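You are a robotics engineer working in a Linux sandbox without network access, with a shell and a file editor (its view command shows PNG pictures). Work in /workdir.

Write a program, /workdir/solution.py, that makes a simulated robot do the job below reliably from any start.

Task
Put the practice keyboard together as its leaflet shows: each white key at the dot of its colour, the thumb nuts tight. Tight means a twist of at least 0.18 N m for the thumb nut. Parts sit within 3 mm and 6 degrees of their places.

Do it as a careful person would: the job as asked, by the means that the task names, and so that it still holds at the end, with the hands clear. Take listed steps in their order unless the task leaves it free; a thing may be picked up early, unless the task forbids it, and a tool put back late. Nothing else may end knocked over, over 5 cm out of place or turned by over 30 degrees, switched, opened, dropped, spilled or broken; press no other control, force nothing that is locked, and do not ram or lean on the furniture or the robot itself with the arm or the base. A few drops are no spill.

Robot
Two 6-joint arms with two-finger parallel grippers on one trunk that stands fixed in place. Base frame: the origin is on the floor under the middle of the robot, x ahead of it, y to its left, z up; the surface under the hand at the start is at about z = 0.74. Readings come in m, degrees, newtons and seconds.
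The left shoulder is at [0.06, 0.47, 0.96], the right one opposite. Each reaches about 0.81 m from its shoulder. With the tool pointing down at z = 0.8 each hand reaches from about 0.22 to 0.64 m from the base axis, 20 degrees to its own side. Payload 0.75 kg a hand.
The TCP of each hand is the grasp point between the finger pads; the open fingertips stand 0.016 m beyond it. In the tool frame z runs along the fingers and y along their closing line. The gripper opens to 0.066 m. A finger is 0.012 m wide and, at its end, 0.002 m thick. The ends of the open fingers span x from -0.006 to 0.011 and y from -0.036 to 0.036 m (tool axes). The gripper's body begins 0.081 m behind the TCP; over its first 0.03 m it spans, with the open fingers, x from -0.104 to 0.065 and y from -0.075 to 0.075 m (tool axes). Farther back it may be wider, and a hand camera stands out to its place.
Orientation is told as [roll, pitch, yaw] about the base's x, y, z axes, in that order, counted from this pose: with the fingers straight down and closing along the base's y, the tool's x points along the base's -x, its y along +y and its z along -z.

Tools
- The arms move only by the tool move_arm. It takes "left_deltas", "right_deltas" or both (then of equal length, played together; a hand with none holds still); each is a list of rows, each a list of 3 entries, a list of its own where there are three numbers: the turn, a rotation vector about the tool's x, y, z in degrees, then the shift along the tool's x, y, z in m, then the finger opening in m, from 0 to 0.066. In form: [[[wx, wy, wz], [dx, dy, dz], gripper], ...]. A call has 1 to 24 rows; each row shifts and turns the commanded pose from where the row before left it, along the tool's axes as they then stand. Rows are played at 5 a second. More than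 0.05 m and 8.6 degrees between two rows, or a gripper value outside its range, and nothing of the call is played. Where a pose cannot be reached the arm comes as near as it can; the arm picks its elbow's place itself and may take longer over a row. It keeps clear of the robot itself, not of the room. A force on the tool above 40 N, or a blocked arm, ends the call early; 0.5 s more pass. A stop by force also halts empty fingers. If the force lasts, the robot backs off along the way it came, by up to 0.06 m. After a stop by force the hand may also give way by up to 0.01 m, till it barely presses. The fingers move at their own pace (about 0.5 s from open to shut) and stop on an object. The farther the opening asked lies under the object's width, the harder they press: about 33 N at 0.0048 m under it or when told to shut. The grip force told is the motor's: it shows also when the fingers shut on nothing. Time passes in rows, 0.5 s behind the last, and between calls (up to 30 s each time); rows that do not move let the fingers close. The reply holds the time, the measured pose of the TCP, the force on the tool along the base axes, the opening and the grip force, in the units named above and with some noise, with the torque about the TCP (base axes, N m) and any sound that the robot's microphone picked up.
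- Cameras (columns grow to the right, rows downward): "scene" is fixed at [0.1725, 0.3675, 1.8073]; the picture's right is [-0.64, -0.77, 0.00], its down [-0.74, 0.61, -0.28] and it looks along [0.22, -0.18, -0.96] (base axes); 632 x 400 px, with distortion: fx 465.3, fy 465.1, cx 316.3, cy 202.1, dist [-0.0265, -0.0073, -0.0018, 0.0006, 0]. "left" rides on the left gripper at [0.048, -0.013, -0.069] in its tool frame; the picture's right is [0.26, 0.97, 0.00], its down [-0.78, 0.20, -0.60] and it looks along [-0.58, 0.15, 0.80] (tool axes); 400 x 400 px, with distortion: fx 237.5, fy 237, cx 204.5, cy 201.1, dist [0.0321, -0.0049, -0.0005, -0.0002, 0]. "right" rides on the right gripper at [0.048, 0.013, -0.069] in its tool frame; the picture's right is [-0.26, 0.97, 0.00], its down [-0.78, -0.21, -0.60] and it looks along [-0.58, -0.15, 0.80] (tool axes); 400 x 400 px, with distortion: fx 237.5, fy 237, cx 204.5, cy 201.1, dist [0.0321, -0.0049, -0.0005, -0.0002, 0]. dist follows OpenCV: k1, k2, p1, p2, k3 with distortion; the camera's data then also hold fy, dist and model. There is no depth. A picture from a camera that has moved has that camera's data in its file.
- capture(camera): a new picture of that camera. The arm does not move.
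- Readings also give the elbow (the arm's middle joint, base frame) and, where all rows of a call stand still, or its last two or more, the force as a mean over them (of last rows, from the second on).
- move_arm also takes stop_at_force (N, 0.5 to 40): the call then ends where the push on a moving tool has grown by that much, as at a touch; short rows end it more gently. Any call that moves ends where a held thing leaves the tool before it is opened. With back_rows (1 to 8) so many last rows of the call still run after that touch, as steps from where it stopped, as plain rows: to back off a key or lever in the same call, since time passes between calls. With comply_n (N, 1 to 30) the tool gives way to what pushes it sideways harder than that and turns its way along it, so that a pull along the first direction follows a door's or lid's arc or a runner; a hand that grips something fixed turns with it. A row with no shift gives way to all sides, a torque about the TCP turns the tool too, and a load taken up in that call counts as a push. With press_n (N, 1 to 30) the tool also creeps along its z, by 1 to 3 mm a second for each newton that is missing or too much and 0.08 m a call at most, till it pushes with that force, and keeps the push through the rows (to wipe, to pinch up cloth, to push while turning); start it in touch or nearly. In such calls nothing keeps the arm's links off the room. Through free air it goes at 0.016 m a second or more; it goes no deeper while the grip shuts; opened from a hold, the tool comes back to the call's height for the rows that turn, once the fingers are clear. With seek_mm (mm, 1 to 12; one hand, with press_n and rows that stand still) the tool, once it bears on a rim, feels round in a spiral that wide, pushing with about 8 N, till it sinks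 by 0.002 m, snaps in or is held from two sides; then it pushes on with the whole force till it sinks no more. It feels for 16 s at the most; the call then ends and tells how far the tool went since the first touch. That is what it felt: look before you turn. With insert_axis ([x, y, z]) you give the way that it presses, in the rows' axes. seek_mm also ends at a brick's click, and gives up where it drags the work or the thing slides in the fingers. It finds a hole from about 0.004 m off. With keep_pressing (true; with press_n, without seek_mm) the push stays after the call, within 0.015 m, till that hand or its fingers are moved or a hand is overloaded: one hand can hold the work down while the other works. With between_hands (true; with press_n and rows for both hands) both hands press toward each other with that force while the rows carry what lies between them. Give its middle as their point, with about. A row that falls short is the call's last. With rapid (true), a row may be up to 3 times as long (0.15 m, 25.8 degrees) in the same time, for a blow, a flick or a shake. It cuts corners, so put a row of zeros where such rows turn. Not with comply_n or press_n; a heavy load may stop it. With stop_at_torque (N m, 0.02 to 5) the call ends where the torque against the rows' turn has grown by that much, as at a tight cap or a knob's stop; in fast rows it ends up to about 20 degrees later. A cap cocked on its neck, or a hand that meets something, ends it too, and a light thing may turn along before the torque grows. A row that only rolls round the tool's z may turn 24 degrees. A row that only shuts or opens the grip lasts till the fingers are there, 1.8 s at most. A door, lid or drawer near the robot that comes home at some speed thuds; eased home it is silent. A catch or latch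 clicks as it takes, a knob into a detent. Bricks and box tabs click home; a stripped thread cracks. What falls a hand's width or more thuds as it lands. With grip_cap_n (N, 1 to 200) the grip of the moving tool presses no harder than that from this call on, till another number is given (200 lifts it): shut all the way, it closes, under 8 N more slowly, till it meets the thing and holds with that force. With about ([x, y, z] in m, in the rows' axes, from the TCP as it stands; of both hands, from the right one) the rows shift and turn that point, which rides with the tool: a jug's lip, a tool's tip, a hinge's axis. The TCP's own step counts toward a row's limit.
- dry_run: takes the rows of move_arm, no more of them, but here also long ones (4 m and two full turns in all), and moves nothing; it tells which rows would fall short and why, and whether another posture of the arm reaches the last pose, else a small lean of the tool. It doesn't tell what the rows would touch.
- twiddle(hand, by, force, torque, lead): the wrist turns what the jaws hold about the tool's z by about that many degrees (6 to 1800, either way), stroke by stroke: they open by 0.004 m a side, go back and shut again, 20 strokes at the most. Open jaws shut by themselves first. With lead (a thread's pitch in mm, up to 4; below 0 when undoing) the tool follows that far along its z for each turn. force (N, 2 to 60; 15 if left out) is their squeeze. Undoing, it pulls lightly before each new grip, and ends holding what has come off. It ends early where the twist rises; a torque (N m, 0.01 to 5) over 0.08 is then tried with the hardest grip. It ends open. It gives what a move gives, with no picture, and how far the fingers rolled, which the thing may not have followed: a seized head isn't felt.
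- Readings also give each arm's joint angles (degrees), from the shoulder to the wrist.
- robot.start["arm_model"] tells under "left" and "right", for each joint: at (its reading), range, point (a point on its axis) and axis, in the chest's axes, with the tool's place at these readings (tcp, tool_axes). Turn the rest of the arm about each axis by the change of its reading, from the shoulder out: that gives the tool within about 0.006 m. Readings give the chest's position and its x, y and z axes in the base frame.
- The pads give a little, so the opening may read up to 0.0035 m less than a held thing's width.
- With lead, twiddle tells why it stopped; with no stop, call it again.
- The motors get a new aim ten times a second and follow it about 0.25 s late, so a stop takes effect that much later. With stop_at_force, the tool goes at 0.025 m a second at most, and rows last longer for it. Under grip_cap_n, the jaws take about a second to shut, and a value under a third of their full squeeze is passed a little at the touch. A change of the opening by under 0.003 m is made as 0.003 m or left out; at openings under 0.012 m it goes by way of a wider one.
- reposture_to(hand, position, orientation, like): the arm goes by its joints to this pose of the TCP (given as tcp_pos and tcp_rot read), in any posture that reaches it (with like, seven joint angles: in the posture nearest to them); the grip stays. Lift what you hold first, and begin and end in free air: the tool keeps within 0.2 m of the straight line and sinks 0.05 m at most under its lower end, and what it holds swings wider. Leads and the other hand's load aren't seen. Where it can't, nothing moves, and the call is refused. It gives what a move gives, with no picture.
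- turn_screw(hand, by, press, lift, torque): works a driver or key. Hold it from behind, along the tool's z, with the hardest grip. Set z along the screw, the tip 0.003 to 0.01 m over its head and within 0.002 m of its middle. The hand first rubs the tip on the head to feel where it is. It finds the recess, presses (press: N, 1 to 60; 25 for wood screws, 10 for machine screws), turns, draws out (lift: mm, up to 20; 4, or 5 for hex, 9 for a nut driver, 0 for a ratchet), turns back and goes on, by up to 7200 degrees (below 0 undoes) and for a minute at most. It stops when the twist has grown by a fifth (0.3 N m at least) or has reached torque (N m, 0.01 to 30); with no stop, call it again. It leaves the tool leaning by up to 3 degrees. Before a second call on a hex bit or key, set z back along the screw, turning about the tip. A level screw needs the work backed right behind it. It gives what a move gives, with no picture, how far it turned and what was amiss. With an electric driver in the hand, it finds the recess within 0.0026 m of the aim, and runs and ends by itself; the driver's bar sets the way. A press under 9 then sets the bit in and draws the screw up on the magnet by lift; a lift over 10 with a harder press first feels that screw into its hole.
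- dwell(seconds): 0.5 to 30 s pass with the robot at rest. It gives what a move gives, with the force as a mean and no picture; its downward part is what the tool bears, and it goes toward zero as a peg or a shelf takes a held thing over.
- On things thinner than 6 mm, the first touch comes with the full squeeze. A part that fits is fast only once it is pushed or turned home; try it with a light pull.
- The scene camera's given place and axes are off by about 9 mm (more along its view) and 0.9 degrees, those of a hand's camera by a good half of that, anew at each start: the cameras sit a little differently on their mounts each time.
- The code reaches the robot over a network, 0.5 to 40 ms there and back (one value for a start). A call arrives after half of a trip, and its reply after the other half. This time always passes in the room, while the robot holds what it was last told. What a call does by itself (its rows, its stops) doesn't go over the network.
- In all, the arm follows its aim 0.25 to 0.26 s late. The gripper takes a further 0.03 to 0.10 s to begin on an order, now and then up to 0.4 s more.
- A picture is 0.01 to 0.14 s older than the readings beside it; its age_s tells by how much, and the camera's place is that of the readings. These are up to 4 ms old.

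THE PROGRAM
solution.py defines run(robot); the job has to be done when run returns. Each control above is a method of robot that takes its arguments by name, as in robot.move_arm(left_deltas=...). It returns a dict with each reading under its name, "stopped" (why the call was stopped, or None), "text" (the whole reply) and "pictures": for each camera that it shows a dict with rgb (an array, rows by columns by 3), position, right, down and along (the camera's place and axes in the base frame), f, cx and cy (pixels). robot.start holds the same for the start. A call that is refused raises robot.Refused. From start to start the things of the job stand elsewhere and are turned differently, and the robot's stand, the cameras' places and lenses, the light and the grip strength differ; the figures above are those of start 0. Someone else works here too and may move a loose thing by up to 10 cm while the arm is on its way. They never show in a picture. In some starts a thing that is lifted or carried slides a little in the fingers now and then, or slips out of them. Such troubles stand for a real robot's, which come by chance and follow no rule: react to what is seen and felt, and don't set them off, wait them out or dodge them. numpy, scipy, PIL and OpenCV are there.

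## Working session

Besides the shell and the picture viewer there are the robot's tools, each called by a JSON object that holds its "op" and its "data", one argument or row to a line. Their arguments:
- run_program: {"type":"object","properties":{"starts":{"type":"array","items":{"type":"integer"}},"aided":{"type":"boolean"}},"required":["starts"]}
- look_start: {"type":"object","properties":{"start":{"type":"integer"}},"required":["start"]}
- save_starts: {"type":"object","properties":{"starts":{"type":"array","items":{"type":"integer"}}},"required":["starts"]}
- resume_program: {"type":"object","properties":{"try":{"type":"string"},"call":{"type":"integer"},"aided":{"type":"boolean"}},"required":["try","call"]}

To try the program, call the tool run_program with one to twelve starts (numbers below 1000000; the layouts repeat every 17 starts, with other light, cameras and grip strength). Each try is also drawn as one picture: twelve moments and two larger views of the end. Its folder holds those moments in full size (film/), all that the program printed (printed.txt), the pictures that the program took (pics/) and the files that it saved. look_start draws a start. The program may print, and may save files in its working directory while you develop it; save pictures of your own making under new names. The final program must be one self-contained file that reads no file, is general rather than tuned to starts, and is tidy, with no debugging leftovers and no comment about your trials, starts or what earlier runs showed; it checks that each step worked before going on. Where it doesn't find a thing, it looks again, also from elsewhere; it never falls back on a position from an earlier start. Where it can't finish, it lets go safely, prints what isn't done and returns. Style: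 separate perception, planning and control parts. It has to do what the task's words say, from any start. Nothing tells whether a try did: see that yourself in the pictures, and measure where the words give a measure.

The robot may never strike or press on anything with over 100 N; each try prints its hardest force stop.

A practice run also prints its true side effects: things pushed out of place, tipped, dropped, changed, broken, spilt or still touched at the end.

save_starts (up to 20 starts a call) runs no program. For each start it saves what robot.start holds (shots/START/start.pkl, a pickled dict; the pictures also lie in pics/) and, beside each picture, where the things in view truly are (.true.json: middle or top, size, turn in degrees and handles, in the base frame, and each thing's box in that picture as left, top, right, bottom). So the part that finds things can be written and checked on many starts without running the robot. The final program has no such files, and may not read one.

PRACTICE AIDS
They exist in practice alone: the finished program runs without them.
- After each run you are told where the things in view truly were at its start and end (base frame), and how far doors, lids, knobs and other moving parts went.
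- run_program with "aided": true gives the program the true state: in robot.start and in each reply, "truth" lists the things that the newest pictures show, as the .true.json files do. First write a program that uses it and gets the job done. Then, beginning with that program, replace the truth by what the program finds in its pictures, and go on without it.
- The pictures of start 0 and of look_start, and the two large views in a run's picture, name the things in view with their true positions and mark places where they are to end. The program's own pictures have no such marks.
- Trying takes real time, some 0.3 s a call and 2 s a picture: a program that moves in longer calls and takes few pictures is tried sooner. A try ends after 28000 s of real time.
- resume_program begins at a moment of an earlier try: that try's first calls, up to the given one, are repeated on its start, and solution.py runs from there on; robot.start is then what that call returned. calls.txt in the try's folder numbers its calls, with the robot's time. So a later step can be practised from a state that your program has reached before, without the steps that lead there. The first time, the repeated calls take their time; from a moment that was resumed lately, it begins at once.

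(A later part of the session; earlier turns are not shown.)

```bash
cd /workdir; cat src/00_head.py src/10_space.py src/15_looks.py src/20_shapes.py src/22_kit.py src/30_kinematics.py src/32_hand.py
```

```text
"""Puts the practice keyboard together: white keys, sharps, cheek blocks, key stop rail and thumb nuts."""

import collections
import functools
import itertools
import math

import cv2
import numpy as np
from scipy.spatial.transform import Rotation

# ======================================================================
# Rigid motions (4 x 4 matrices; millimetres and radians)
# ======================================================================

DEG = np.pi / 180
UP = np.array([0.0, 0.0, 1.0])


def pose(rotation=None, position=(0, 0, 0)):
    matrix = np.eye(4)
    if rotation is not None:
        matrix[:3, :3] = rotation
    matrix[:3, 3] = position
    return matrix


def shift(x=0.0, y=0.0, z=0.0):
    return pose(position=(x, y, z))


def turn_x(angle):
    c, s = math.cos(angle), math.sin(angle)
    return np.array([[1, 0, 0, 0], [0, c, -s, 0], [0, s, c, 0], [0, 0, 0, 1.0]])


def turn_y(angle):
    c, s = math.cos(angle), math.sin(angle)
    return np.array([[c, 0, s, 0], [0, 1, 0, 0], [-s, 0, c, 0], [0, 0, 0, 1.0]])


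def turn_z(angle):
    c, s = math.cos(angle), math.sin(angle)
    return np.array([[c, -s, 0, 0], [s, c, 0, 0], [0, 0, 1, 0], [0, 0, 0, 1.0]])


def inverse(frame):
    return pose(frame[:3, :3].T, -frame[:3, :3].T @ frame[:3, 3])


def rigid(frame):
    """The same frame with its rounding errors taken out."""
    rotation = frame[:3, :3]
    return pose(1.5 * rotation - 0.5 * rotation @ rotation.T @ rotation, frame[:3, 3])


def apply(frame, points):
    return np.asarray(points) @ frame[:3, :3].T + frame[:3, 3]


def from_twist(twist):
    """The motion given by three shifts and a rotation vector."""
    return pose(cv2.Rodrigues(np.asarray(twist[3:], float))[0], twist[:3])


def to_twist(frame):
    return np.r_[frame[:3, 3], Rotation.from_matrix(frame[:3, :3]).as_rotvec()]


def blend(start, end, share):
    return start @ from_twist(share * to_twist(inverse(start) @ end))


def heading(frame):
    return math.atan2(frame[1, 0], frame[0, 0])


def wrap(angle):
    return (angle + np.pi) % (2 * np.pi) - np.pi


def unit(vectors):
    return vectors / (np.linalg.norm(vectors, axis=-1, keepdims=True) + 1e-12)



# ======================================================================
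# The kit: what each part looks like and where it belongs
# ======================================================================

# Each material's log brightness, red over green and blue over green when it faces up, then the spread of the three.
LOOKS = {
    "anything": (4.50, -0.03, -0.03, 0.80, 0.30, 0.30),
    "mat": (4.30, -0.18, 0.08, 0.50, 0.07, 0.06),
    "walnut": (4.36, 0.28, -0.20, 0.30, 0.09, 0.08),
    "maple": (5.10, 0.17, -0.33, 0.25, 0.07, 0.09),
    "white": (5.42, -0.01, -0.03, 0.20, 0.05, 0.06),
    "black": (3.90, -0.03, 0.00, 0.35, 0.05, 0.05),
    "steel": (4.90, 0.02, -0.03, 0.50, 0.08, 0.07),
    "hole": (3.30, 0.24, -0.30, 0.55, 0.22, 0.25),
    "felt": (4.55, -0.41, -0.43, 0.30, 0.13, 0.13),
    "crimson": (4.15, 0.85, 0.04, 0.30, 0.18, 0.08),
    "red": (4.55, 0.72, -0.04, 0.35, 0.20, 0.08),
    "brass": (4.65, 0.16, -0.78, 0.40, 0.09, 0.20),
    "lead": (4.76, -0.03, 0.03, 0.30, 0.07, 0.09),
    "do": (4.65, 0.85, -0.03, 0.30, 0.20, 0.09),
    "re": (4.85, 0.50, -0.62, 0.30, 0.11, 0.18),
    "mi": (4.98, 0.16, -0.90, 0.30, 0.08, 0.25),
    "fa": (4.58, -0.48, -0.42, 0.30, 0.15, 0.13),
    "sol": (4.66, -0.70, 0.01, 0.30, 0.20, 0.08),
    "la": (4.56, -0.36, 0.48, 0.30, 0.12, 0.15),
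    "si": (4.62, 0.33, 0.50, 0.30, 0.12, 0.15),
}
MATERIAL = {name: index for index, name in enumerate(LOOKS)}
BOX, ROD, BALL = range(3)

SHINY = (MATERIAL["steel"], MATERIAL["brass"])

def box(material, x, y, z):
    return BOX, MATERIAL[material], (x[0], y[0], z[0]), (x[1], y[1], z[1])


def rod(material, x, y, radius, z):
    return ROD, MATERIAL[material], (x - radius, y - radius, z[0]), (x + radius, y + radius, z[1])


def pin(material, x, y, radius, z):
    """An upright rod with a round top."""
    ball = (BALL,) + rod(material, x, y, radius, (z[1] - 2 * radius, z[1]))[1:]
    return [rod(material, x, y, radius, (z[0], z[1] - radius)), ball]


def around(middle, width):
    return middle - width / 2, middle + width / 2


class Shape:
    """A union of boxes, upright rods and balls, with points along its outlines."""

    def __init__(self, solids):
        self.kind, self.material, self.low, self.high = (np.array(column) for column in zip(*solids))
        self.bounds = np.array([self.low.min(0), self.high.max(0)], float)
        self.middle, self.size = self.bounds.mean(0), self.bounds[1] - self.bounds[0]
        self.corners = np.array(list(itertools.product(*self.bounds.T)))
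        rows = np.array([(index, *row) for index in range(len(solids)) for row in self._outline(index)])
        self.edge_solid, self.edge_rank = rows[:, 0].astype(int), rows[:, 1].astype(int)
        self.edge_line = np.cumsum(np.diff(self.edge_rank, prepend=0) != 1)
        self.edge_point, self.edge_step, self.edge_radius = rows[:, 2:5], rows[:, 5:8], rows[:, 8]

    def _outline(self, index, spacing=1.2):
        """Yields (rank on its edge, point, step to the next, radius of a rounded limb)."""
        low, high, kind = self.low[index], self.high[index], self.kind[index]
        size, middle = high - low, (low + high) / 2

        def line(start, axis, radius=0.0):
            count = int(size[axis] / spacing)
            step = np.eye(3)[axis] * size[axis] / max(count, 1)
            for k in range(count if count > 1 else 0):
                yield (k - count // 2, *(start + (k + 0.5) * step), *step, radius)

        if kind == BOX:
            for axis, a, b in itertools.product(range(3), (0, 1), (0, 1)):
                yield from line(low + np.roll((0, a, b), axis) * size, axis)
        elif kind == ROD:
            radius = size[0] / 2
            count = 8 * int(np.ceil(2 * np.pi * radius / spacing / 8))
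            for z, k in itertools.product((low[2], high[2]), range(count)):
                c, s = radius * math.cos(2 * np.pi * k / count), radius * math.sin(2 * np.pi * k / count)
                yield k, middle[0] + c, middle[1] + s, z, -2 * np.pi * s / count, 2 * np.pi * c / count, 0, 0
            for side in (-1, 1):
                yield from line(np.r_[middle[:2], low[2]], 2, side * radius)
        else:
            for step, side in itertools.product(((4, 0, 0), (0, 4, 0), (3, 3, 0), (3, -3, 0)), (-1, 1)):
                yield (0, *middle, *step, side * size[0] / 2)

    def cast(self, origin, rays):
        """For rays from one origin: distance to the first hit (inf for none), its solid and its face."""
        distance = np.full(len(rays), np.inf)
        solid, face = np.zeros(len(rays), int), np.zeros(len(rays), int)
        rays = np.where(np.abs(rays) < 1e-7, 1e-7, rays)
        ends = (self.bounds - origin)[:, None] / rays
        near = np.flatnonzero(ends.min(0).max(1) <= ends.max(0).min(1))
        if not len(near):
            return distance, solid, face
        d = rays[near].T[:, :, None]
        a, b = (self.low - origin).T[:, None] / d, (self.high - origin).T[:, None] / d
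        enter, leave = np.minimum(a, b), np.maximum(a, b)
        curved = np.flatnonzero(self.kind != BOX)
        if len(curved):
            axes = np.ones((len(curved), 3))
            axes[:, 2] = self.kind[curved] == BALL
            centre = ((self.low[curved] + self.high[curved]) / 2 - origin) * axes
            radius = (self.high[curved, 0] - self.low[curved, 0]) / 2
            square, mixed = rays[near] ** 2 @ axes.T, rays[near] @ centre.T
            spare = mixed ** 2 - square * ((centre ** 2).sum(1) - radius ** 2)
            root = np.where(spare > 0, np.sqrt(np.abs(spare)), -1.0)
            enter[:2, :, curved], leave[:2, :, curved] = (mixed - root) / square, (mixed + root) / square
        first = enter.max(0)
        first[(first > leave.min(0)) | (first < 0)] = np.inf
        best, rows = first.argmin(1), np.arange(len(near))
        distance[near], solid[near], face[near] = first[rows, best], best, enter[:, rows, best].argmax(0)
        return distance, solid, face

    def gaps(self, points):
        """The distance of each point from the solids' boxes; below zero inside."""
        beyond = np.maximum(self.low - points[:, None], points[:, None] - self.high)
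        return (np.linalg.norm(np.maximum(beyond, 0), axis=2) + np.minimum(beyond.max(2), 0)).min(1)


# The bed's frame: x away from the player, y to the left, the origin in the middle of its underside.
# A part's frame: x along it, from its front end on, and z up from its underside.
NOTES = ("do", "re", "mi", "fa", "sol", "la", "si")
PIN_Y = [(5.5 - k) * 13.71 for k in range(12)]
NOTE_Y = dict(zip(NOTES, (PIN_Y[k] for k in (0, 2, 4, 5, 7, 9, 11))))
SHARP_Y = [PIN_Y[k] for k in (1, 3, 6, 8, 10)]
DOT_Y = {note: (3 - k) * 23.5 for k, note in enumerate(NOTES)}
BED_TOP, KEY_SEAT, KEY_HEIGHT, CHEEK_HEIGHT, RAIL_HEIGHT, NUT_HEIGHT = 16.5, 25.8, 18.0, 36.0, 16.0, 14.5
BALANCE_X, BALANCE_TOP, GUIDE_X, GUIDE_TOP = 19.4, 53.6, 82.5, 47.5
STUD_X, STUD_Y, STUD_TOP, SHANK_TOP, DOWEL_X, DOWEL_TOP = 50.6, 98.0, 84.0, 64.0, -50.2, 30.5
PRINT = 0.03


def bed_shape():
    width = around(0, 165.4)
    solids = [box("walnut", around(0, 243.4), around(0, 222.6), (0, BED_TOP)),
              box("felt", (-74, -46), width, (BED_TOP, 19.5)),
              box("maple", around(BALANCE_X, 6.5), width, (BED_TOP, KEY_SEAT - 0.3)),
              box("crimson", around(BALANCE_X, 6.5), width, (KEY_SEAT - 0.3, KEY_SEAT)),
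              box("maple", (94.6, 110.9), width, (BED_TOP, 26.2)),
              box("felt", (94.6, 110.9), width, (26.2, 26.5))]
    solids += [rod(note, -109.2, y, 9, (BED_TOP - 2, BED_TOP + PRINT)) for note, y in DOT_Y.items()]
    for y in PIN_Y:
        solids += pin("steel", BALANCE_X, y, 1.5, (KEY_SEAT, BALANCE_TOP))
        solids += pin("steel", GUIDE_X, y, 1.5, (BED_TOP, GUIDE_TOP))
    for y in (-STUD_Y, STUD_Y):
        solids += [rod("steel", STUD_X, y, 2.6, (BED_TOP, SHANK_TOP)), rod("steel", STUD_X, y, 2.9, (SHANK_TOP, STUD_TOP))]
        solids += pin("steel", DOWEL_X, y, 2.6, (BED_TOP, DOWEL_TOP))
    return Shape(solids)


def key_fittings(hole_x):
    through = (-PRINT, KEY_HEIGHT + PRINT)
    return [box("hole", around(hole_x, 6.4), around(0, 4.55), through),
            box("hole", around(hole_x + 63, 8.3), around(0, 4.45), through),
            rod("lead", hole_x + 77.1, 0, 4, (KEY_HEIGHT - 2, through[1])),
            rod("lead", hole_x + 89.1, 0, 4, (KEY_HEIGHT - 2, through[1]))]


def white_key_shape(note):
    head, tail, body = DOT_Y[note] - NOTE_Y[note], around(0, 13), (0, KEY_HEIGHT)
    return Shape([box("white", (0, 44.3), around(head, 21.5), body),
                  box("white", (44.3, 105.2), tail, (KEY_HEIGHT - 0.4, KEY_HEIGHT)),
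                  box("maple", (44.3, 105.2), tail, (0, KEY_HEIGHT - 0.4)),
                  box("maple", (105.2, 210), tail, body),
                  rod(note, 16.9, head, 8.8, (KEY_HEIGHT - 2, KEY_HEIGHT + PRINT))] + key_fittings(114.25))


def sharp_shape():
    tail, body = around(0, 12.5), (0, KEY_HEIGHT)
    return Shape([box("black", (0, 58.5), tail, body), box("black", (3, 58.5), around(0, 10), (KEY_HEIGHT, 28.6)),
                  box("maple", (58.5, 163.6), tail, body)] + key_fittings(67.7))


def bar_shape(material, length, width, height, holes):
    return Shape([box(material, (0, length), around(0, width), (0, height))]
                 + [rod("hole", x, 0, radius, (-PRINT, height + PRINT)) for x, radius in holes])


def nut_shape():
    return Shape([rod("brass", 0, 0, 12.2, (4.5, NUT_HEIGHT)), rod("brass", 0, 0, 7, (0, 4.5)),
                  rod("hole", 0, 0, 3, (-PRINT, NUT_HEIGHT + PRINT))])


SHAPES = {"bed": bed_shape(), **{note: white_key_shape(note) for note in NOTES}, "sharp": sharp_shape(),
          "cheek": bar_shape("walnut", 210, 24.8, CHEEK_HEIGHT, ((45, 3.7), (145.8, 3.7))),
          "rail": bar_shape("red", 222, 23.8, RAIL_HEIGHT, ((13, 3.85), (209, 3.85))), "nut": nut_shape()}


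class Part:
    """One thing of the kit. Its pose is None while it isn't known where the thing is."""

    def __init__(self, name, place=None):
        self.name, self.shape, self.pose = name, SHAPES[name], place
        self.kind = "key" if name in NOTES else name

    @property
    def middle(self):
        return apply(self.pose, self.shape.middle)

    @property
    def lowest(self):
        return apply(self.pose, self.shape.corners)[:, 2].min()


# A step of the leaflet: the part, its seat in the bed's frame, and the pins (x, y, top) that it goes on to.
Step = collections.namedtuple("Step", "name seat pins")


def key_step(name, y, hole_x):
    return Step(name, shift(BALANCE_X - hole_x, y, KEY_SEAT), ((BALANCE_X, y, BALANCE_TOP), (GUIDE_X, y, GUIDE_TOP)))


STUDS = ((STUD_X, STUD_Y, STUD_TOP), (STUD_X, -STUD_Y, STUD_TOP))
RAIL_SEAT = BED_TOP + CHEEK_HEIGHT
STEPS = ([key_step(note, y, 114.25) for note, y in NOTE_Y.items()]
         + [key_step("sharp", y, 67.7) for y in SHARP_Y]
         + [Step("cheek", shift(DOWEL_X - 45, stud[1], BED_TOP), (stud, (DOWEL_X, stud[1], DOWEL_TOP))) for stud in STUDS]
         + [Step("rail", shift(STUD_X, -111, RAIL_SEAT) @ turn_z(np.pi / 2), STUDS)]
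         + [Step("nut", shift(*stud[:2], RAIL_SEAT + RAIL_HEIGHT), (stud,)) for stud in STUDS])
TABLE, MAT_THICKNESS = 740.0, 9.0

# ======================================================================
# The arms' geometry
# ======================================================================

UPPER_ARM, FOREARM, HAND = (59.55, 0.0, 300.0), 300.0, 199.7
FINGERS_DOWN = np.diag([-1.0, 1.0, -1.0, 1.0])
FINGER_TIP = 16.0
WIDE_OPEN = 66.0


class Kinematics:
    """One arm's geometry, with the errors of its joint readings and of its camera's mount."""

    # Spread of the joints' offsets (degrees), of their sag (degrees per metre of lever) and of the mount (mm, degrees).
    ERROR_SPREAD = np.array([2.0] * 6 + [0.5] * 3 + [4, 4, 9, 0.6, 0.6, 0.6])

    def __init__(self, model, chest):
        def real(name):
            return np.delete(np.array(model[name], float), 2, 0)

        self.shoulder = 1000 * (real("point")[1] + chest)
        self.signs = np.ones(6)
        self.signs[[0, 3, 5]] = np.sign(real("axis")[0, 2])
        self.limits = real("range") * DEG
        self.errors = np.zeros(len(self.ERROR_SPREAD))
        self.told_mount = np.eye(4)

    def forward(self, joints):
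        upper = shift(*self.shoulder) @ turn_z(joints[0]) @ turn_y(joints[1]) @ shift(*UPPER_ARM)
        wrist = upper @ turn_y(joints[2] - np.pi / 2) @ shift(FOREARM) @ turn_x(joints[3]) @ turn_y(joints[4])
        return wrist @ turn_x(joints[5]) @ shift(HAND) @ turn_y(np.pi / 2)

    def backward(self, tool):
        """The joint angles of a tool pose, elbow up; None beyond the stretched arm."""
        wrist = tool[:3, 3] - HAND * tool[:3, 2] - self.shoulder
        span, upper = math.hypot(*wrist), math.hypot(*UPPER_ARM)
        if not 50 < span < upper + FOREARM:
            return None
        waist, rise = math.atan2(wrist[1], wrist[0]), math.asin(wrist[2] / span)
        at_shoulder = math.acos((upper ** 2 + span ** 2 - FOREARM ** 2) / (2 * upper * span))
        slope = math.acos((FOREARM ** 2 + span ** 2 - upper ** 2) / (2 * FOREARM * span)) - rise
        shoulder = math.atan2(UPPER_ARM[2], UPPER_ARM[0]) - rise - at_shoulder
        rest = (turn_z(waist) @ turn_y(slope)).T @ tool @ turn_y(-np.pi / 2)
        return np.array([waist, shoulder, slope - shoulder + np.pi / 2, math.atan2(rest[1, 0], -rest[2, 0]),
                         math.acos(min(1.0, rest[0, 0])), math.atan2(rest[0, 1], rest[0, 2])])

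    def _misreading(self, joints):
        slope = joints[1] + joints[2] - np.pi / 2
        hand = 0.1 * math.cos(slope + joints[4])
        forearm = 0.45 * math.cos(slope) + hand
        sag = self.errors[6:9] * (0.8 * math.sin(joints[1] + 0.2) + forearm - 1, forearm - 0.3, hand)
        return (self.errors[:6] + (0, sag[0], sag[1], 0, sag[2], 0)) * DEG

    def tool(self, joints):
        """Where the tool truly is at these joint readings."""
        return self.forward(joints + self._misreading(joints))

    def joints(self, tool, margin=0.0):
        """The joint readings that truly give this tool pose, or None. The margin is in degrees."""
        joints = self.backward(tool)
        if joints is None:
            return None
        joints = joints - self._misreading(joints - self._misreading(joints))
        room = np.minimum(joints - self.limits[:, 0], self.limits[:, 1] - joints) / DEG
        return joints if (room > np.array([2, 1.2, 18, 2, 2, 1.5]) + margin * np.array([1, 1, 2, 1, 1, 1])).all() else None

    @property
    def mount(self):
        return self.told_mount @ from_twist(self.errors[9:] * (1, 1, 1, DEG, DEG, DEG))


    def camera(self, joints):
        return self.tool(joints) @ self.mount


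# A finger's outline from its tip up: z, then its span in x and its thickness, in the tool's frame.
FINGER = np.array([(15, -2, 8.5, 2.5), (-48, -10.5, 26, 20), (-59, -12, 33.5, 22), (-80, -12, 27.5, 22)], float)
PAD_MIDDLE, PAD_GIVE = 3.0, 0.7
HAND_BLOCKS = (((35, 68), (-30, 30), (-111, -62)), ((-35, 35), (-75, 75), (-111, -81)),
               ((-106, -35), (-25, 25), (-140, -92)), ((-30, 30), (-35, 35), (-220, -111)))


def finger_slice(z, opening, side):
    """The two opposite corners of a cut through one finger."""
    left, right, thickness = (np.interp(-z, -FINGER[:, 0], FINGER[:, k]) for k in (1, 2, 3))
    pad = opening / 2 + PAD_GIVE
    return (left, right), (side * pad, side * (pad + thickness)), (z, z)


def box_skin(spans, spacing):
    """Points all over the faces of a box."""
    axes = [np.linspace(low, high, int(np.ceil(abs(high - low) / spacing)) + 1) for low, high in spans]
    grid = np.array(list(itertools.product(*axes)))
    return grid[((grid == grid[0]) | (grid == grid[-1])).any(1)]


@functools.lru_cache(maxsize=None)
def hand_points(opening):
    """Points on the hand, and how much more room than the fingertips each of them should be given."""
    fingers = [box_skin(finger_slice(z, opening, side), 4 if z > -10 else 9)
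               for z in (15, 11, 7, 2, -4, -12, -21, -30, -39, -48, -59, -70) for side in (-1, 1)]
    points = np.concatenate(fingers + [box_skin(spans, 16) for spans in HAND_BLOCKS])
    return points, np.interp(-points[:, 2], (-15, 0, 60, 80), (0, 0.5, 4, 7))
```

```bash
cd /workdir; cat src/48_bench.py src/50_plan.py src/55_grasp.py; cat dev/h.py dev/lib.py dev/t4.py dev/show.py dev/draw.py dev/tr.sh
```

```text
class Bench:
    """What is known about the things on the table."""

    def __init__(self):
        self.bed, self.loose, self.fitted = None, [], []
        self.mat = None

    @property
    def level(self):
        """The height of the mat."""
        return self.bed.pose[2, 3] if self.bed else TABLE + MAT_THICKNESS

    @property
    def things(self):
        return [self.bed] * bool(self.bed) + self.fitted + self.loose

    def apart_from(self, *parts):
        return [thing for thing in self.things if thing not in parts]

    def missing(self):
        names = [step.name for step in STEPS]
        for part in self.fitted + self.loose:
            names.remove(part.name)
        return names

    def outline_mat(self, views):
        """Finds the mat's four corners."""
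        top = TopView(views, self.level, self.things)
        blue = cv2.morphologyEx(np.uint8(top.odds["mat"] > 0.5), cv2.MORPH_OPEN, np.ones((4, 4), np.uint8))
        covered = blue.copy()
        for thing in self.things:
            cells = (apply(thing.pose, thing.shape.corners)[:, 1::-1] - top.CORNER[::-1]) / top.CELL
            cv2.polylines(covered, [cv2.convexHull(np.int32(cells))], True, 1, 12)
        labels = cv2.connectedComponents(covered)[1]
        corner = np.int32((apply(self.bed.pose, self.bed.shape.corners[0])[:2] - top.CORNER) / top.CELL)
        cells = np.argwhere((labels == labels[tuple(corner)]) & (blue > 0))
        cells = cells * top.CELL + top.CORNER if len(cells) > 999 else apply(self.bed.pose, self.bed.shape.corners)[:, :2]
        self.mat = cv2.boxPoints(cv2.minAreaRect(np.float32(cells)))

    def inside_mat(self, points):
        """How far points lie inside the mat's edge."""
        inward = unit(self.mat.mean(0) - (self.mat + np.roll(self.mat, 1, 0)) / 2)
        return (points[..., :2] @ inward.T - (self.mat * inward).sum(1)).min(-1)

    def floor(self, point):
        """The height of the mat or of the bare table at a point."""
        return self.level - MAT_THICKNESS * (self.inside_mat(point) < -6)

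    def on_offer(self, places):
        """How believable it is, from 0 to 1, that a part has its middle at these places."""
        outside = np.maximum(-self.inside_mat(places), 0)
        return np.where((outside < 190) & (places[:, 0] > 190), 1 - outside / 700, 0)


# ======================================================================
# Planning: room to move, and places to look from
# ======================================================================

TRUNK = Shape([box("anything", (100, 166), (-800, 800), (700, 866))])
HIGH_ENOUGH = 108.0


def vantages(kinematics, target, level, distances):
    """Yields (joints, direction of view) for hand poses from which the camera sees a target well."""
    aim = kinematics.mount @ turn_x(12 * DEG)
    points, _ = hand_points(WIDE_OPEN)
    for yaw, pitch, roll in itertools.product(range(0, 360, 30), (-15, 5, 25), (-20, 0, 20)):
        turn = turn_z(yaw * DEG) @ turn_y(pitch * DEG) @ turn_x(roll * DEG) @ FINGERS_DOWN
        extent = apply(turn, points)
        for distance in distances:
            tool = shift(*(target - apply(turn @ aim, (0, 0, distance)))) @ turn
            low, high = extent.min(0) + tool[:3, 3], extent.max(0) + tool[:3, 3]
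            joints = kinematics.joints(tool, 5)
            if joints is not None and low[2] > level + HIGH_ENOUGH + 35 * (low[0] < 200) and high[0] < 690:
                yield joints, (turn @ aim)[:3, 2]


def best_vantage(kinematics, now, target, level, distances, used=()):
    """The joints for a steep look at a target, near the present ones and unlike the directions already used."""
    def cost(option):
        joints, direction = option
        likeness = sum(max(0.0, 0.5 - np.linalg.norm(direction - other)) for other in used)
        return 4 * (1 + direction[2]) + 0.5 * direction[1] + 0.15 * np.abs(joints - now).max() + 3 * likeness

    return min(vantages(kinematics, target, level, distances), key=cost, default=(None, None))


def varied_vantages(kinematics, targets, level, count):
    """Joints for looks at targets from postures that differ as much as possible."""
    options = [joints for target in targets for joints, direction in vantages(kinematics, target, level, (210, 290))
               if direction[2] < -0.62]
    chosen = options[:1]
    while 0 < len(chosen) < min(count, len(options)):
        apart = (np.array(options)[:, None] - chosen) * (3, 1.5, 1, 1.5, 1.5, 0.5)
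        chosen.append(options[np.linalg.norm(apart, axis=2).min(1).argmax()])
    return sorted(chosen, key=lambda joints: joints[5])


def room(points, things, floor, spare=0.0):
    """The least distance from points, less what each should have to spare, to things, the table and the trunk."""
    spare = np.broadcast_to(spare, len(points))
    least = (np.minimum(points[:, 2] - floor, TRUNK.gaps(points)) - spare).min()
    for thing in things:
        local = apply(inverse(thing.pose), points)
        near = (np.abs(local - thing.shape.middle) < thing.shape.size / 2 + 16).all(1)
        if near.any():
            least = min(least, (thing.shape.gaps(local[near]) - spare[near]).min())
    return least


def hand_room(tool, opening, things, floor):
    points, spare = hand_points(round(opening))
    return room(apply(tool, points), things, floor, spare)


def raised(kinematics, joints, height):
    """Joints that hold the hand so much higher, drawn in toward the shoulder as far as that needs."""
    tool = shift(z=height) @ kinematics.tool(joints)
    inward = unit((kinematics.shoulder - apply(tool, (0, 0, -HAND))) * (1, 1, 0))
    options = (kinematics.joints(shift(*inward * draw) @ tool) for draw in range(0, 200, 10))
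    return next((option for option in options if option is not None), joints)


def above(kinematics, tool, height):
    """Joints that hold the hand at a height over a tool pose; None if that pose is out of reach."""
    joints = kinematics.joints(tool)
    return None if joints is None else raised(kinematics, joints, height)


def circling(rows):
    """For each row of a searching move, the share of the way done and a point of one round that ends in the middle."""
    shares = np.arange(1, rows + 1) / rows
    return zip(shares, np.column_stack([np.cos(8 * shares), np.sin(8 * shares)]) * (shares < 0.85)[:, None])


def crisscross(rows, bearing):
    """For each row of a searching move, the share of the way done and a point of strokes through the middle."""
    shares = np.arange(1, rows + 1) / rows
    ways = np.column_stack([np.cos(bearing + np.pi * shares), np.sin(bearing + np.pi * shares)])
    return zip(shares, ways * np.sin(6 * np.pi * shares)[:, None])


def wiggle(rows):
    """For each row of a searching move, the share of the way done and a point of a circling that swells and dies away."""
    shares = np.arange(1, rows + 1) / rows
    sways = np.column_stack([np.cos(5 * np.pi * shares), np.sin(5 * np.pi * shares)])
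    return zip(shares, sways * np.interp(shares, (0, 0.2, 0.5, 0.8, 0.95), (0, 0.3, 1, 1, 0))[:, None])


def way_over(kinematics, start, end, load, ceiling):
    """Stations in joint space between two postures that keep the hand, and its load's points, above a ceiling."""
    points = np.vstack([hand_points(WIDE_OPEN)[0][::3], load])

    def lack(joints):
        spots = apply(kinematics.tool(joints), points)
        return (np.where(spots[:, 0] < 185, TRUNK.bounds[1, 2] + 15, ceiling) - spots[:, 2]).max()

    for extra in range(0, 150, 15):
        stations = [raised(kinematics, joints, max(lack(joints) + extra, 0)) for joints in (start, end)]
        if max(lack(joints) for joints in np.linspace(*stations, 12)) < 6:
            break
    return stations + [end]



# ======================================================================
# Planning: grasps, and which hand takes a part where
# ======================================================================

# The tool's pose in the part's frame, the width between the pads, and what speaks against it in the air and at a seat.
Grasp = collections.namedtuple("Grasp", "tool width strain awkwardness")
# One arm takes a part, seen as lying at `start`, and brings it to `goal`: its seat if `final`, else a place to rest.
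Move = collections.namedtuple("Move", "cost arm part grasp start goal final")
LEANS = (-30, -15, 0, 12, 24, 35)
NUT_STROKE = 30 * DEG


def tool_at(x, y, tip, lean, turn):
    """The tool with its fingertips' lowest corner at height `tip`, its wrist leaning by `lean` degrees toward -x."""
    tip += 5 * abs(math.sin(lean * DEG))
    return shift(x, y, tip) @ turn_y(-lean * DEG) @ turn_z(turn) @ FINGERS_DOWN @ shift(-PAD_MIDDLE, 0, -FINGER[0, 0])


@functools.lru_cache(maxsize=None)
def grasps(name):
    """The ways to hold an upright part. Those are cheap that lie near its middle and let the camera see a hole."""
    shape = SHAPES[name]
    if name == "nut":
        return [Grasp(shift(z=10) @ turn_y(-lean * DEG) @ turn_z(np.pi) @ FINGERS_DOWN @ shift(-2 * bool(lean), 0, -9),
                      24, 0.0, abs(lean) / 20 + (lean < 0)) for lean in (0, 10, 18, 26, 35, 43, -18, -30)]
    holes = ((shape.low + shape.high) / 2)[shape.material == MATERIAL["hole"], 0]
    places, width, tip = {"sharp": ((15, 36, 99, 145), 12.5, 9), "cheek": ((70, 88, 108, 130, 140, 161), 24.8, 25),
                          "rail": ((55, 75, 111, 147, 167), 23.8, 4)}.get(name, ((62, 82, 132, 145, 190), 13, 8))
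    found = []
    for x, lean, side in itertools.product(places, LEANS, (1, -1)):
        ahead = side * (holes[name == "cheek":] - x) * math.cos(lean * DEG)
        awkwardness = 3 * (not ((ahead > 12) & (ahead < 44)).any()) + (side * lean - 20) ** 2 / 2500
        # A cheek that is pushed down far from its stud cocks on it.
        awkwardness += (name == "cheek") * max(0.0, abs(x - holes[1]) - 16) / 3
        found.append(Grasp(tool_at(x, 0, tip, lean, np.pi * (side > 0)), width, ((x - shape.middle[0]) / 60) ** 2, awkwardness))
    return found


def symmetries(name):
    """The turns that leave a part as it was."""
    if name == "nut":
        return [turn_z(angle * DEG) for angle in range(0, 360, 15)]
    return [np.eye(4)] + [end_for_end(SHAPES[name])] * (name == "rail")


def stretch(kinematics, tool, rise):
    """What speaks against a tool pose near the end of an arm's reach; infinite where it can't work there."""
    if any(kinematics.joints(shift(z=height) @ tool, margin) is None for height, margin in ((0, 2.5), (rise, 0.5))):
        return np.inf
    span = np.linalg.norm(apply(tool, (0, 0, -HAND)) - kinematics.shoulder)
    return (max(0.0, span - 555) / 25) ** 2 + span / 1000


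class Access:
    """What speaks against each grasp of a part for one arm, and at which of some like poses the grasp is best made."""

    def __init__(self, arm, name, places, things, floor, gap, rise=45.0, swing=0.0):
        swings = [turn_z(angle) for angle in {-swing, 0.0, swing}]
        costs = np.zeros((len(places), len(grasps(name))))
        for (row, (place, penalty)), (column, grasp) in itertools.product(enumerate(places), enumerate(grasps(name))):
            tools = [place @ turn @ grasp.tool for turn in swings]
            cost = penalty + max(stretch(arm.kinematics, tool, rise) for tool in tools)
            if cost < np.inf:
                clear = min(hand_room(tool, grasp.width + 2 * gap, things, floor) for tool in tools)
                cost += np.inf if clear < -0.5 else max(0.0, 3 - clear) / 3
            costs[row, column] = cost
        self.arm, self.costs, self.places = arm, costs.min(0), [places[row][0] for row in costs.argmin(0)]


def resting_access(arm, bench, part, place, rolls=(0,)):
    """Access to a part that lies at a place. With rolls, the fingers may come at it so many degrees askew."""
    middle = shift(*part.shape.middle)
    places = [(place @ turn @ middle @ turn_x(roll * DEG) @ inverse(middle), abs(roll) / 8)
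              for turn in symmetries(part.name) for roll in rolls]
    return Access(arm, part.name, places, bench.apart_from(part), bench.floor(apply(place, part.shape.middle)), 3)


def picking_accesses(arms, bench, parts):
    """The arms' accesses to those of some loose parts that they can take, askew only if need be."""
    for rolls in ((0,), (-7, 7, -14, 14, -21, 21, -28, 28)):
        found = [(part, resting_access(arm, bench, part, part.pose, rolls)) for part in parts for arm in arms]
        found = [(part, access) for part, access in found if access.costs.min() < np.inf]
        if found:
            return found
    return []


def seat_access(arm, bench, step):
    """Fingers have to stay above the white keys, so a part may have to be let go a little over its seat."""
    drop = {"cheek": 5.5, "rail": 0.0, "nut": 0.0}.get(step.name, 11.5)
    rise = step.pins[0][2] - step.seat[2, 3] - drop + 15
    places = [(bench.bed.pose @ shift(z=drop) @ step.seat @ turn, 0) for turn in symmetries(step.name)]
    return Access(arm, step.name, places, bench.things, bench.level, 2, rise, NUT_STROKE * (step.name == "nut"))


def best_move(part, start, goal, final):
    """The cheapest grasp that suits two accesses of one arm."""
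    options = grasps(part.name)
    costs = start.costs + goal.costs + [grasp.strain + final * grasp.awkwardness for grasp in options]
    best = costs.argmin()
    return Move(costs[best], start.arm, part, options[best], start.places[best], goal.places[best], final)


def free_places(bench, part, arms):
    """Yields poses on the mat at which a part would lie clear of everything else, first those near all these arms."""
    along = unit(bench.mat[1] - bench.mat[0])
    grid = box_skin([*zip(bench.mat.min(0), bench.mat.max(0)), (bench.level, bench.level)], 10)
    distance = np.max([np.linalg.norm((grid - arm.kinematics.shoulder)[:, :2], axis=1) for arm in arms], 0)
    grid, distance = grid[distance < 750], distance[distance < 750]
    middle = part.shape.middle * (1, 1, 0)
    outline = box_skin([*part.shape.bounds.T[:2], (4, 4)], 14) - middle
    options = []
    for angle in math.atan2(along[1], along[0]) + np.arange(1 if part.kind == "nut" else 8) * np.pi / 4:
        points = grid[:, None] + apply(turn_z(angle), outline)
        clear = bench.inside_mat(points).min(1) + 4
        for thing in bench.apart_from(part):
            beyond = np.abs(apply(inverse(thing.pose), points) - thing.shape.middle) - thing.shape.size / 2
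            clear = np.minimum(clear, np.linalg.norm(np.maximum(beyond, 0), axis=2).min(1))
        costs = np.maximum(distance, 500) / 30 - np.minimum(clear, 30) / 8
        options += [(costs[k], shift(*grid[k]) @ turn_z(angle)) for k in np.flatnonzero(clear > 11)]
    frames = np.array([frame for _, frame in sorted(options, key=lambda option: option[0])])
    while len(frames):
        yield frames[0] @ shift(*-middle)
        frames = frames[np.abs((frames - frames[0])[:, :2] * (99, 99, 0, 1)).max((1, 2)) > 25]


def cheapest(moves):
    return min((move for move in moves if move.cost < np.inf), key=lambda move: move.cost, default=None)


def relays(bench, part, start, seats):
    """Yields moves that lay a part down where one of the arms can take it on to its seat."""
    for place in itertools.islice(free_places(bench, part, [seat.arm for seat in seats]), 120):
        rests = {seat.arm: resting_access(seat.arm, bench, part, place) for seat in seats}
        move = best_move(part, start, rests[start.arm], False)
        cost = move.cost + min(best_move(part, rests[seat.arm], seat, True).cost for seat in seats) + 1
        if cost < np.inf:
            yield move._replace(cost=cost)


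def next_move(arms, bench, step):
    """The move that brings a part to the step's seat, or else to a place from which one can. None if there is none."""
    seats = [seat_access(arm, bench, step) for arm in arms]
    starts = picking_accesses(arms, bench, [part for part in bench.loose if part.name == step.name])
    moves = [best_move(part, start, seat, True) for part, start in starts for seat in seats if seat.arm is start.arm]
    if starts and min(move.cost for move in moves) > 5 and min(seat.costs.min() for seat in seats) < np.inf:
        strains = [grasp.strain for grasp in grasps(step.name)]
        part, start = min(starts, key=lambda entry: (entry[1].costs + strains).min())
        moves += itertools.islice(relays(bench, part, start, seats), 8)
    return cheapest(moves)


def stroke_range(arm, bench, step, grasp):
    """The longest clockwise turn that an arm can give a nut on its stud with one grasp: (first angle, last angle)."""
    best, first, before = (0.0, 0.0), None, None
    for angle in np.arange(720, 0, -8) * DEG:
        tool = bench.bed.pose @ step.seat @ turn_z(angle) @ grasp.tool
        joints = arm.kinematics.joints(tool, 3)
        if (joints is None or arm.kinematics.joints(shift(z=12) @ tool, 2) is None
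                or hand_room(tool, grasp.width + 12, bench.fitted, bench.level) < 1):
            joints = None
        elif before is None or np.abs(joints - before).max() > 20 * DEG:
            first = angle
        elif first - angle > best[0] - best[1]:
            best = (first, angle)
        before = joints
    return best

# ---------------- development harness
import pickle,time,traceback
np.set_printoptions(precision=2,suppress=True,linewidth=220)
exec(open('/workdir/dev/draw.py').read())
class Counted:
    n=0;clock=0;views=0
    def __init__(s,r): s.r=r;s.start=r.start;s.Refused=r.Refused
    def __getattr__(s,k):
        def f(**a):
            Counted.n+=1;d=getattr(s.r,k)(**a);Counted.clock=d.get('clock',Counted.clock)
            odd=[l for l in d['text'].split('\n') if any(w in l.lower() for w in('sound','heard','thud','click','stop','reach','left the','slip','crack')) and 'so far' not in l]
            if k!='capture' and (odd or d.get('stopped')): trace('  !',k,d.get('stopped'),' / '.join(odd)[:400])
            return d
        return f
def trace(*a):
    with open('trace.txt','a') as f: print('%d %.0fs'%(Counted.n,Counted.clock),*a,file=f)
def trace_view(view,bodies,tag):
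    Counted.views+=1;trace('v%d'%Counted.views,tag)
    with open('views.pkl','ab') as f: pickle.dump(dict(n=Counted.views,tag=tag,png=cv2.imencode('.png',view.rgb)[1],free=np.packbits(view.free),v={k:getattr(view,k) for k in('gain','joints','focal','centre','distortion','pose')},kin=dict(view.kinematics.__dict__),bodies=[(b.name,b.pose) for b in bodies]),f)
def save_state(arms,bench,tag):
    trace('STATE',tag)
    pickle.dump(dict(arms=[(a.kinematics.__dict__,{k:getattr(a,k) for k in('gain','command','opening','joints','width')}) for a in arms],bed=bench.bed.pose,mat=bench.mat,loose=[(p.name,p.pose) for p in bench.loose],fitted=[(p.name,p.pose) for p in bench.fitted]),open('state_%d.pkl'%Counted.n,'wb'))
def load_state(robot,path):
    D=pickle.load(open('/workdir/runs/'+path,'rb'));Counted.n=int(path.split('_')[-1][:-4]);robot.start=pickle.load(open('/workdir/shots/0/start.pkl','rb'))
    arms=[Arm(robot,'left'),Arm(robot,'right')];b=Bench()
    for a,(k,d) in zip(arms,D['arms']): a.kinematics.__dict__.update(k);a.__dict__.update(d);a.command=a.command-d.get('offset',0)
    b.bed=Part('bed',D['bed']);b.mat=D['mat'];b.loose=[Part(*p) for p in D['loose']];b.fitted=[Part(*p) for p in D['fitted']]
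    return arms,b
_follow=Arm.follow
def _logged_follow(s,path,touching=False,**o):
    q0=s.joints.copy();ok=_follow(s,path,touching,**o)
    with open('moves.txt','a') as f: print(Counted.n,s.side[0],len(path),'T'*touching,ok,'q',(s.joints/DEG).round(),'dq',((path[-1]-(path[-2] if len(path)>1 else q0))/DEG).round(2),'err',((s.joints-path[-1])/DEG).round(2),'miss',(s.kinematics.forward(path[-1])-s.kinematics.forward(s.joints))[:3,3].round(1),s.reply[s.side+'_ft_force'],s.reply[s.side+'_wrist_torque'],round(s.width,1),file=f)
    with open('moves.pkl','ab') as f: pickle.dump((Counted.n,s.side,ok,touching,s.held and s.held.name,q0,path[-2] if len(path)>1 else q0,path[-1],s.command,s.joints,len(path)),f)
    return ok
Arm.follow=_logged_follow
# loads the program's sections + drawing helpers for offline work
import os; os.environ['OPENBLAS_NUM_THREADS']='1'
import sys,glob,json,time,pickle; sys.path.insert(0,'/workdir/dev')
from v import sheet,load
for f in sorted(glob.glob('/workdir/src/*.py')): exec(compile(open(f).read(),f,'exec'))
np.set_printoptions(precision=2,suppress=True,linewidth=200)
exec(open('/workdir/dev/draw.py').read())
def survey_data(run):
    D=load(run)
    class R: start=D['start']
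    A={s:Arm(R,s) for s in('left','right')};V=[]
    for e in D['log']:
        v=View(e['p'],A[e['side']].kinematics,e['q'],A[e['side']].gain);v.hide_fingers(66,16);v.tag=e['tag'];v.side=e['side'];V.append(v)
    return A,V
def truth(s): return json.load(open(f'/workdir/shots/{s%17}/pics/000_scene.true.json'))['things']
VERB=int(os.environ.get('VERB',0))
def trace(*a):
    if VERB: print(*a)
def compare(parts,s):
    T=truth(s);out=[]
    for p in parts:
        c=[t for t in T if p.name in t['name'].split()]
        if not c: out.append(f'{p.name}{p.middle.round()}');continue
        t=min(c,key=lambda t:np.linalg.norm(np.array(t['centre'])*1000-p.middle));d=p.middle-np.array(t['centre'])*1000
        out.append('%s %.0f,%.0f,%.0f/%.0f'%(p.name,*d,wrap(heading(p.pose)-(t['yaw']+90*(p.name!='rail'))*DEG)/DEG)+('' if p.pose[2,2]>.998 else ' T%.0f'%np.degrees(np.arccos(p.pose[2,2]))))
    print(len(parts),'; '.join(out))
def surveyed(s):
    A,V=survey_data(f'006_start{s}');(A['left'].gain[:],A['right'].gain[:]),el,er,C,P=pickle.load(open(f'/tmp/s1_{s}.pkl','rb'));A['left'].kinematics.errors=el;A['right'].kinematics.errors=er
    for v,(T,l) in zip(V,C): v.pose=T;v.locked=l;v.hide_fingers(66)
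    return A,V,[Part(*p) for p in P]
PAL=np.array([(120,120,120),(40,70,130),(120,60,20),(230,190,110),(255,255,255),(0,0,0),(0,200,0),(255,0,0),(255,255,0)],float)
def topimg(top): return (np.einsum('kij,kc->ijc',np.array([top.odds[n] for n in SURFACES]),PAL)+60*~top.seen[...,None]).astype(np.uint8)
def logged(run):
    out={}
    with open(glob.glob(f'/workdir/runs/{run}*/views.pkl')[0] if '_' not in run else f'/workdir/runs/{run}/views.pkl','rb') as f:
        while True:
            try: d=pickle.load(f)
            except EOFError: return out
            out[d['n']]=d
def revive(d):
    v=View.__new__(View);v.__dict__.update(d['v']);v.rgb=cv2.imdecode(d['png'],1);v.free=np.unpackbits(d['free']).reshape(400,400)
    v.kinematics=Kinematics.__new__(Kinematics);v.kinematics.__dict__.update(d['kin']);return v,[Part(*b) for b in d['bodies']]
from lib import *
def crop(v,p,z=8,S=400,dots=True):
    c=v.project(p.middle);M=np.array([[z,0,S/2-z*c[0]],[0,z,S/2-z*c[1]]]);im=cv2.warpAffine(v.rgb,M,(S,S),flags=cv2.INTER_CUBIC)
    E=Edges(v,[p],[],3,2)
    if dots:
        for q,w in zip(v.project(E.points()),E.gaps(0.7)[1]): cv2.circle(im,tuple(np.rint(M@np.r_[q,1]).astype(int).tolist()),2,(0,255,0) if w>.5 else (255,0,255),-1)
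    return im
if __name__=='__main__':
  A=logged('022');B=logged('023');ims=[]
  v,b=revive(A[20]);p=[q for q in b if q.name=='nut' and q.pose[2,3]>800][0];ims.append(crop(v,p,3.5))
  v,b=revive(A[15]);p=[q for q in b if q.name=='nut' and q.pose[2,3]>800][0];ims.append(crop(v,p,4))
  far=[q for q in b if q.name=='nut' and q.pose[2,3]<800][0]
  for n in(1,4):
    v,_=revive(A[n]);rate([v],far,[],(7,3),resting([far],5,1,0.1,0.1));ims.append(crop(v,far,10))
  v,b=revive(B[9]);ray=v.rays([[400-293,400-311]])[0];o=v.pose[:3,3];p=Part('nut',shift(*(o+ray*(749+60-o[2])/ray[2]))@shift(z=7)@turn_x(np.pi));print(rate([v],p,[],(12,7,3),resting([p],5,1,5,8)),brief(p.pose));ims.append(crop(v,p,5))
  for n in(2,6,8):
    v,b=revive(B[n]);p=[q for q in b if q.name=='nut'][0];ims.append(crop(v,p,5));print(brief(v.kinematics.mount@inverse(v.pose)@p.pose))
  sheet(ims,4,'/workdir/pics/a.png')
# show.py run cols zoom n n n ...   (negative n: no overlay)
from lib import *
L=logged(sys.argv[1]);N=[int(a) for a in sys.argv[4:]];z=float(sys.argv[3])
sheet([overlay(*revive(L[n]),z,6) if n>0 else cv2.resize(revive(L[-n])[0].rgb,None,fx=z,fy=z,interpolation=cv2.INTER_CUBIC) for n in N],int(sys.argv[2]),'/workdir/pics/a.png',labels=['%d %s'%(abs(n),L[abs(n)]['tag'][:22]) for n in N])
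def overlay(view,bodies,z=2,spacing=5):
    im=view.rgb.copy();im[view.free==0,2]+=30
    im=cv2.resize(im,None,fx=z,fy=z,interpolation=cv2.INTER_CUBIC)
    if bodies:
        E=Edges(view,list(bodies),[],3,spacing)
        if len(E.body):
            for p,w in zip(view.project(E.points()),E.gaps(0.7)[1]): cv2.circle(im,tuple(np.rint(((p+.5)*z-.5)*4).astype(int).tolist()),2+int(z),(0,255,0) if w>.5 else (255,0,255),-1,cv2.LINE_AA,2)
    return im
def brief(T):
    return '(%.1f %.1f %.1f | %.1f %.1f %.1f)'%(*T[:3,3],*Rotation.from_matrix(T[:3,:3]).as_euler('xyz',degrees=True))
#!/bin/bash
# tr.sh RUN [from] [to]: compact trace
awk -v a=${2:-0} -v b=${3:-99999} '$1>=a && $1<=b' /workdir/runs/$1*/trace.txt | grep -vE ' find |v[0-9]+ load$|STATE' | cut -c1-${W:-130}
```

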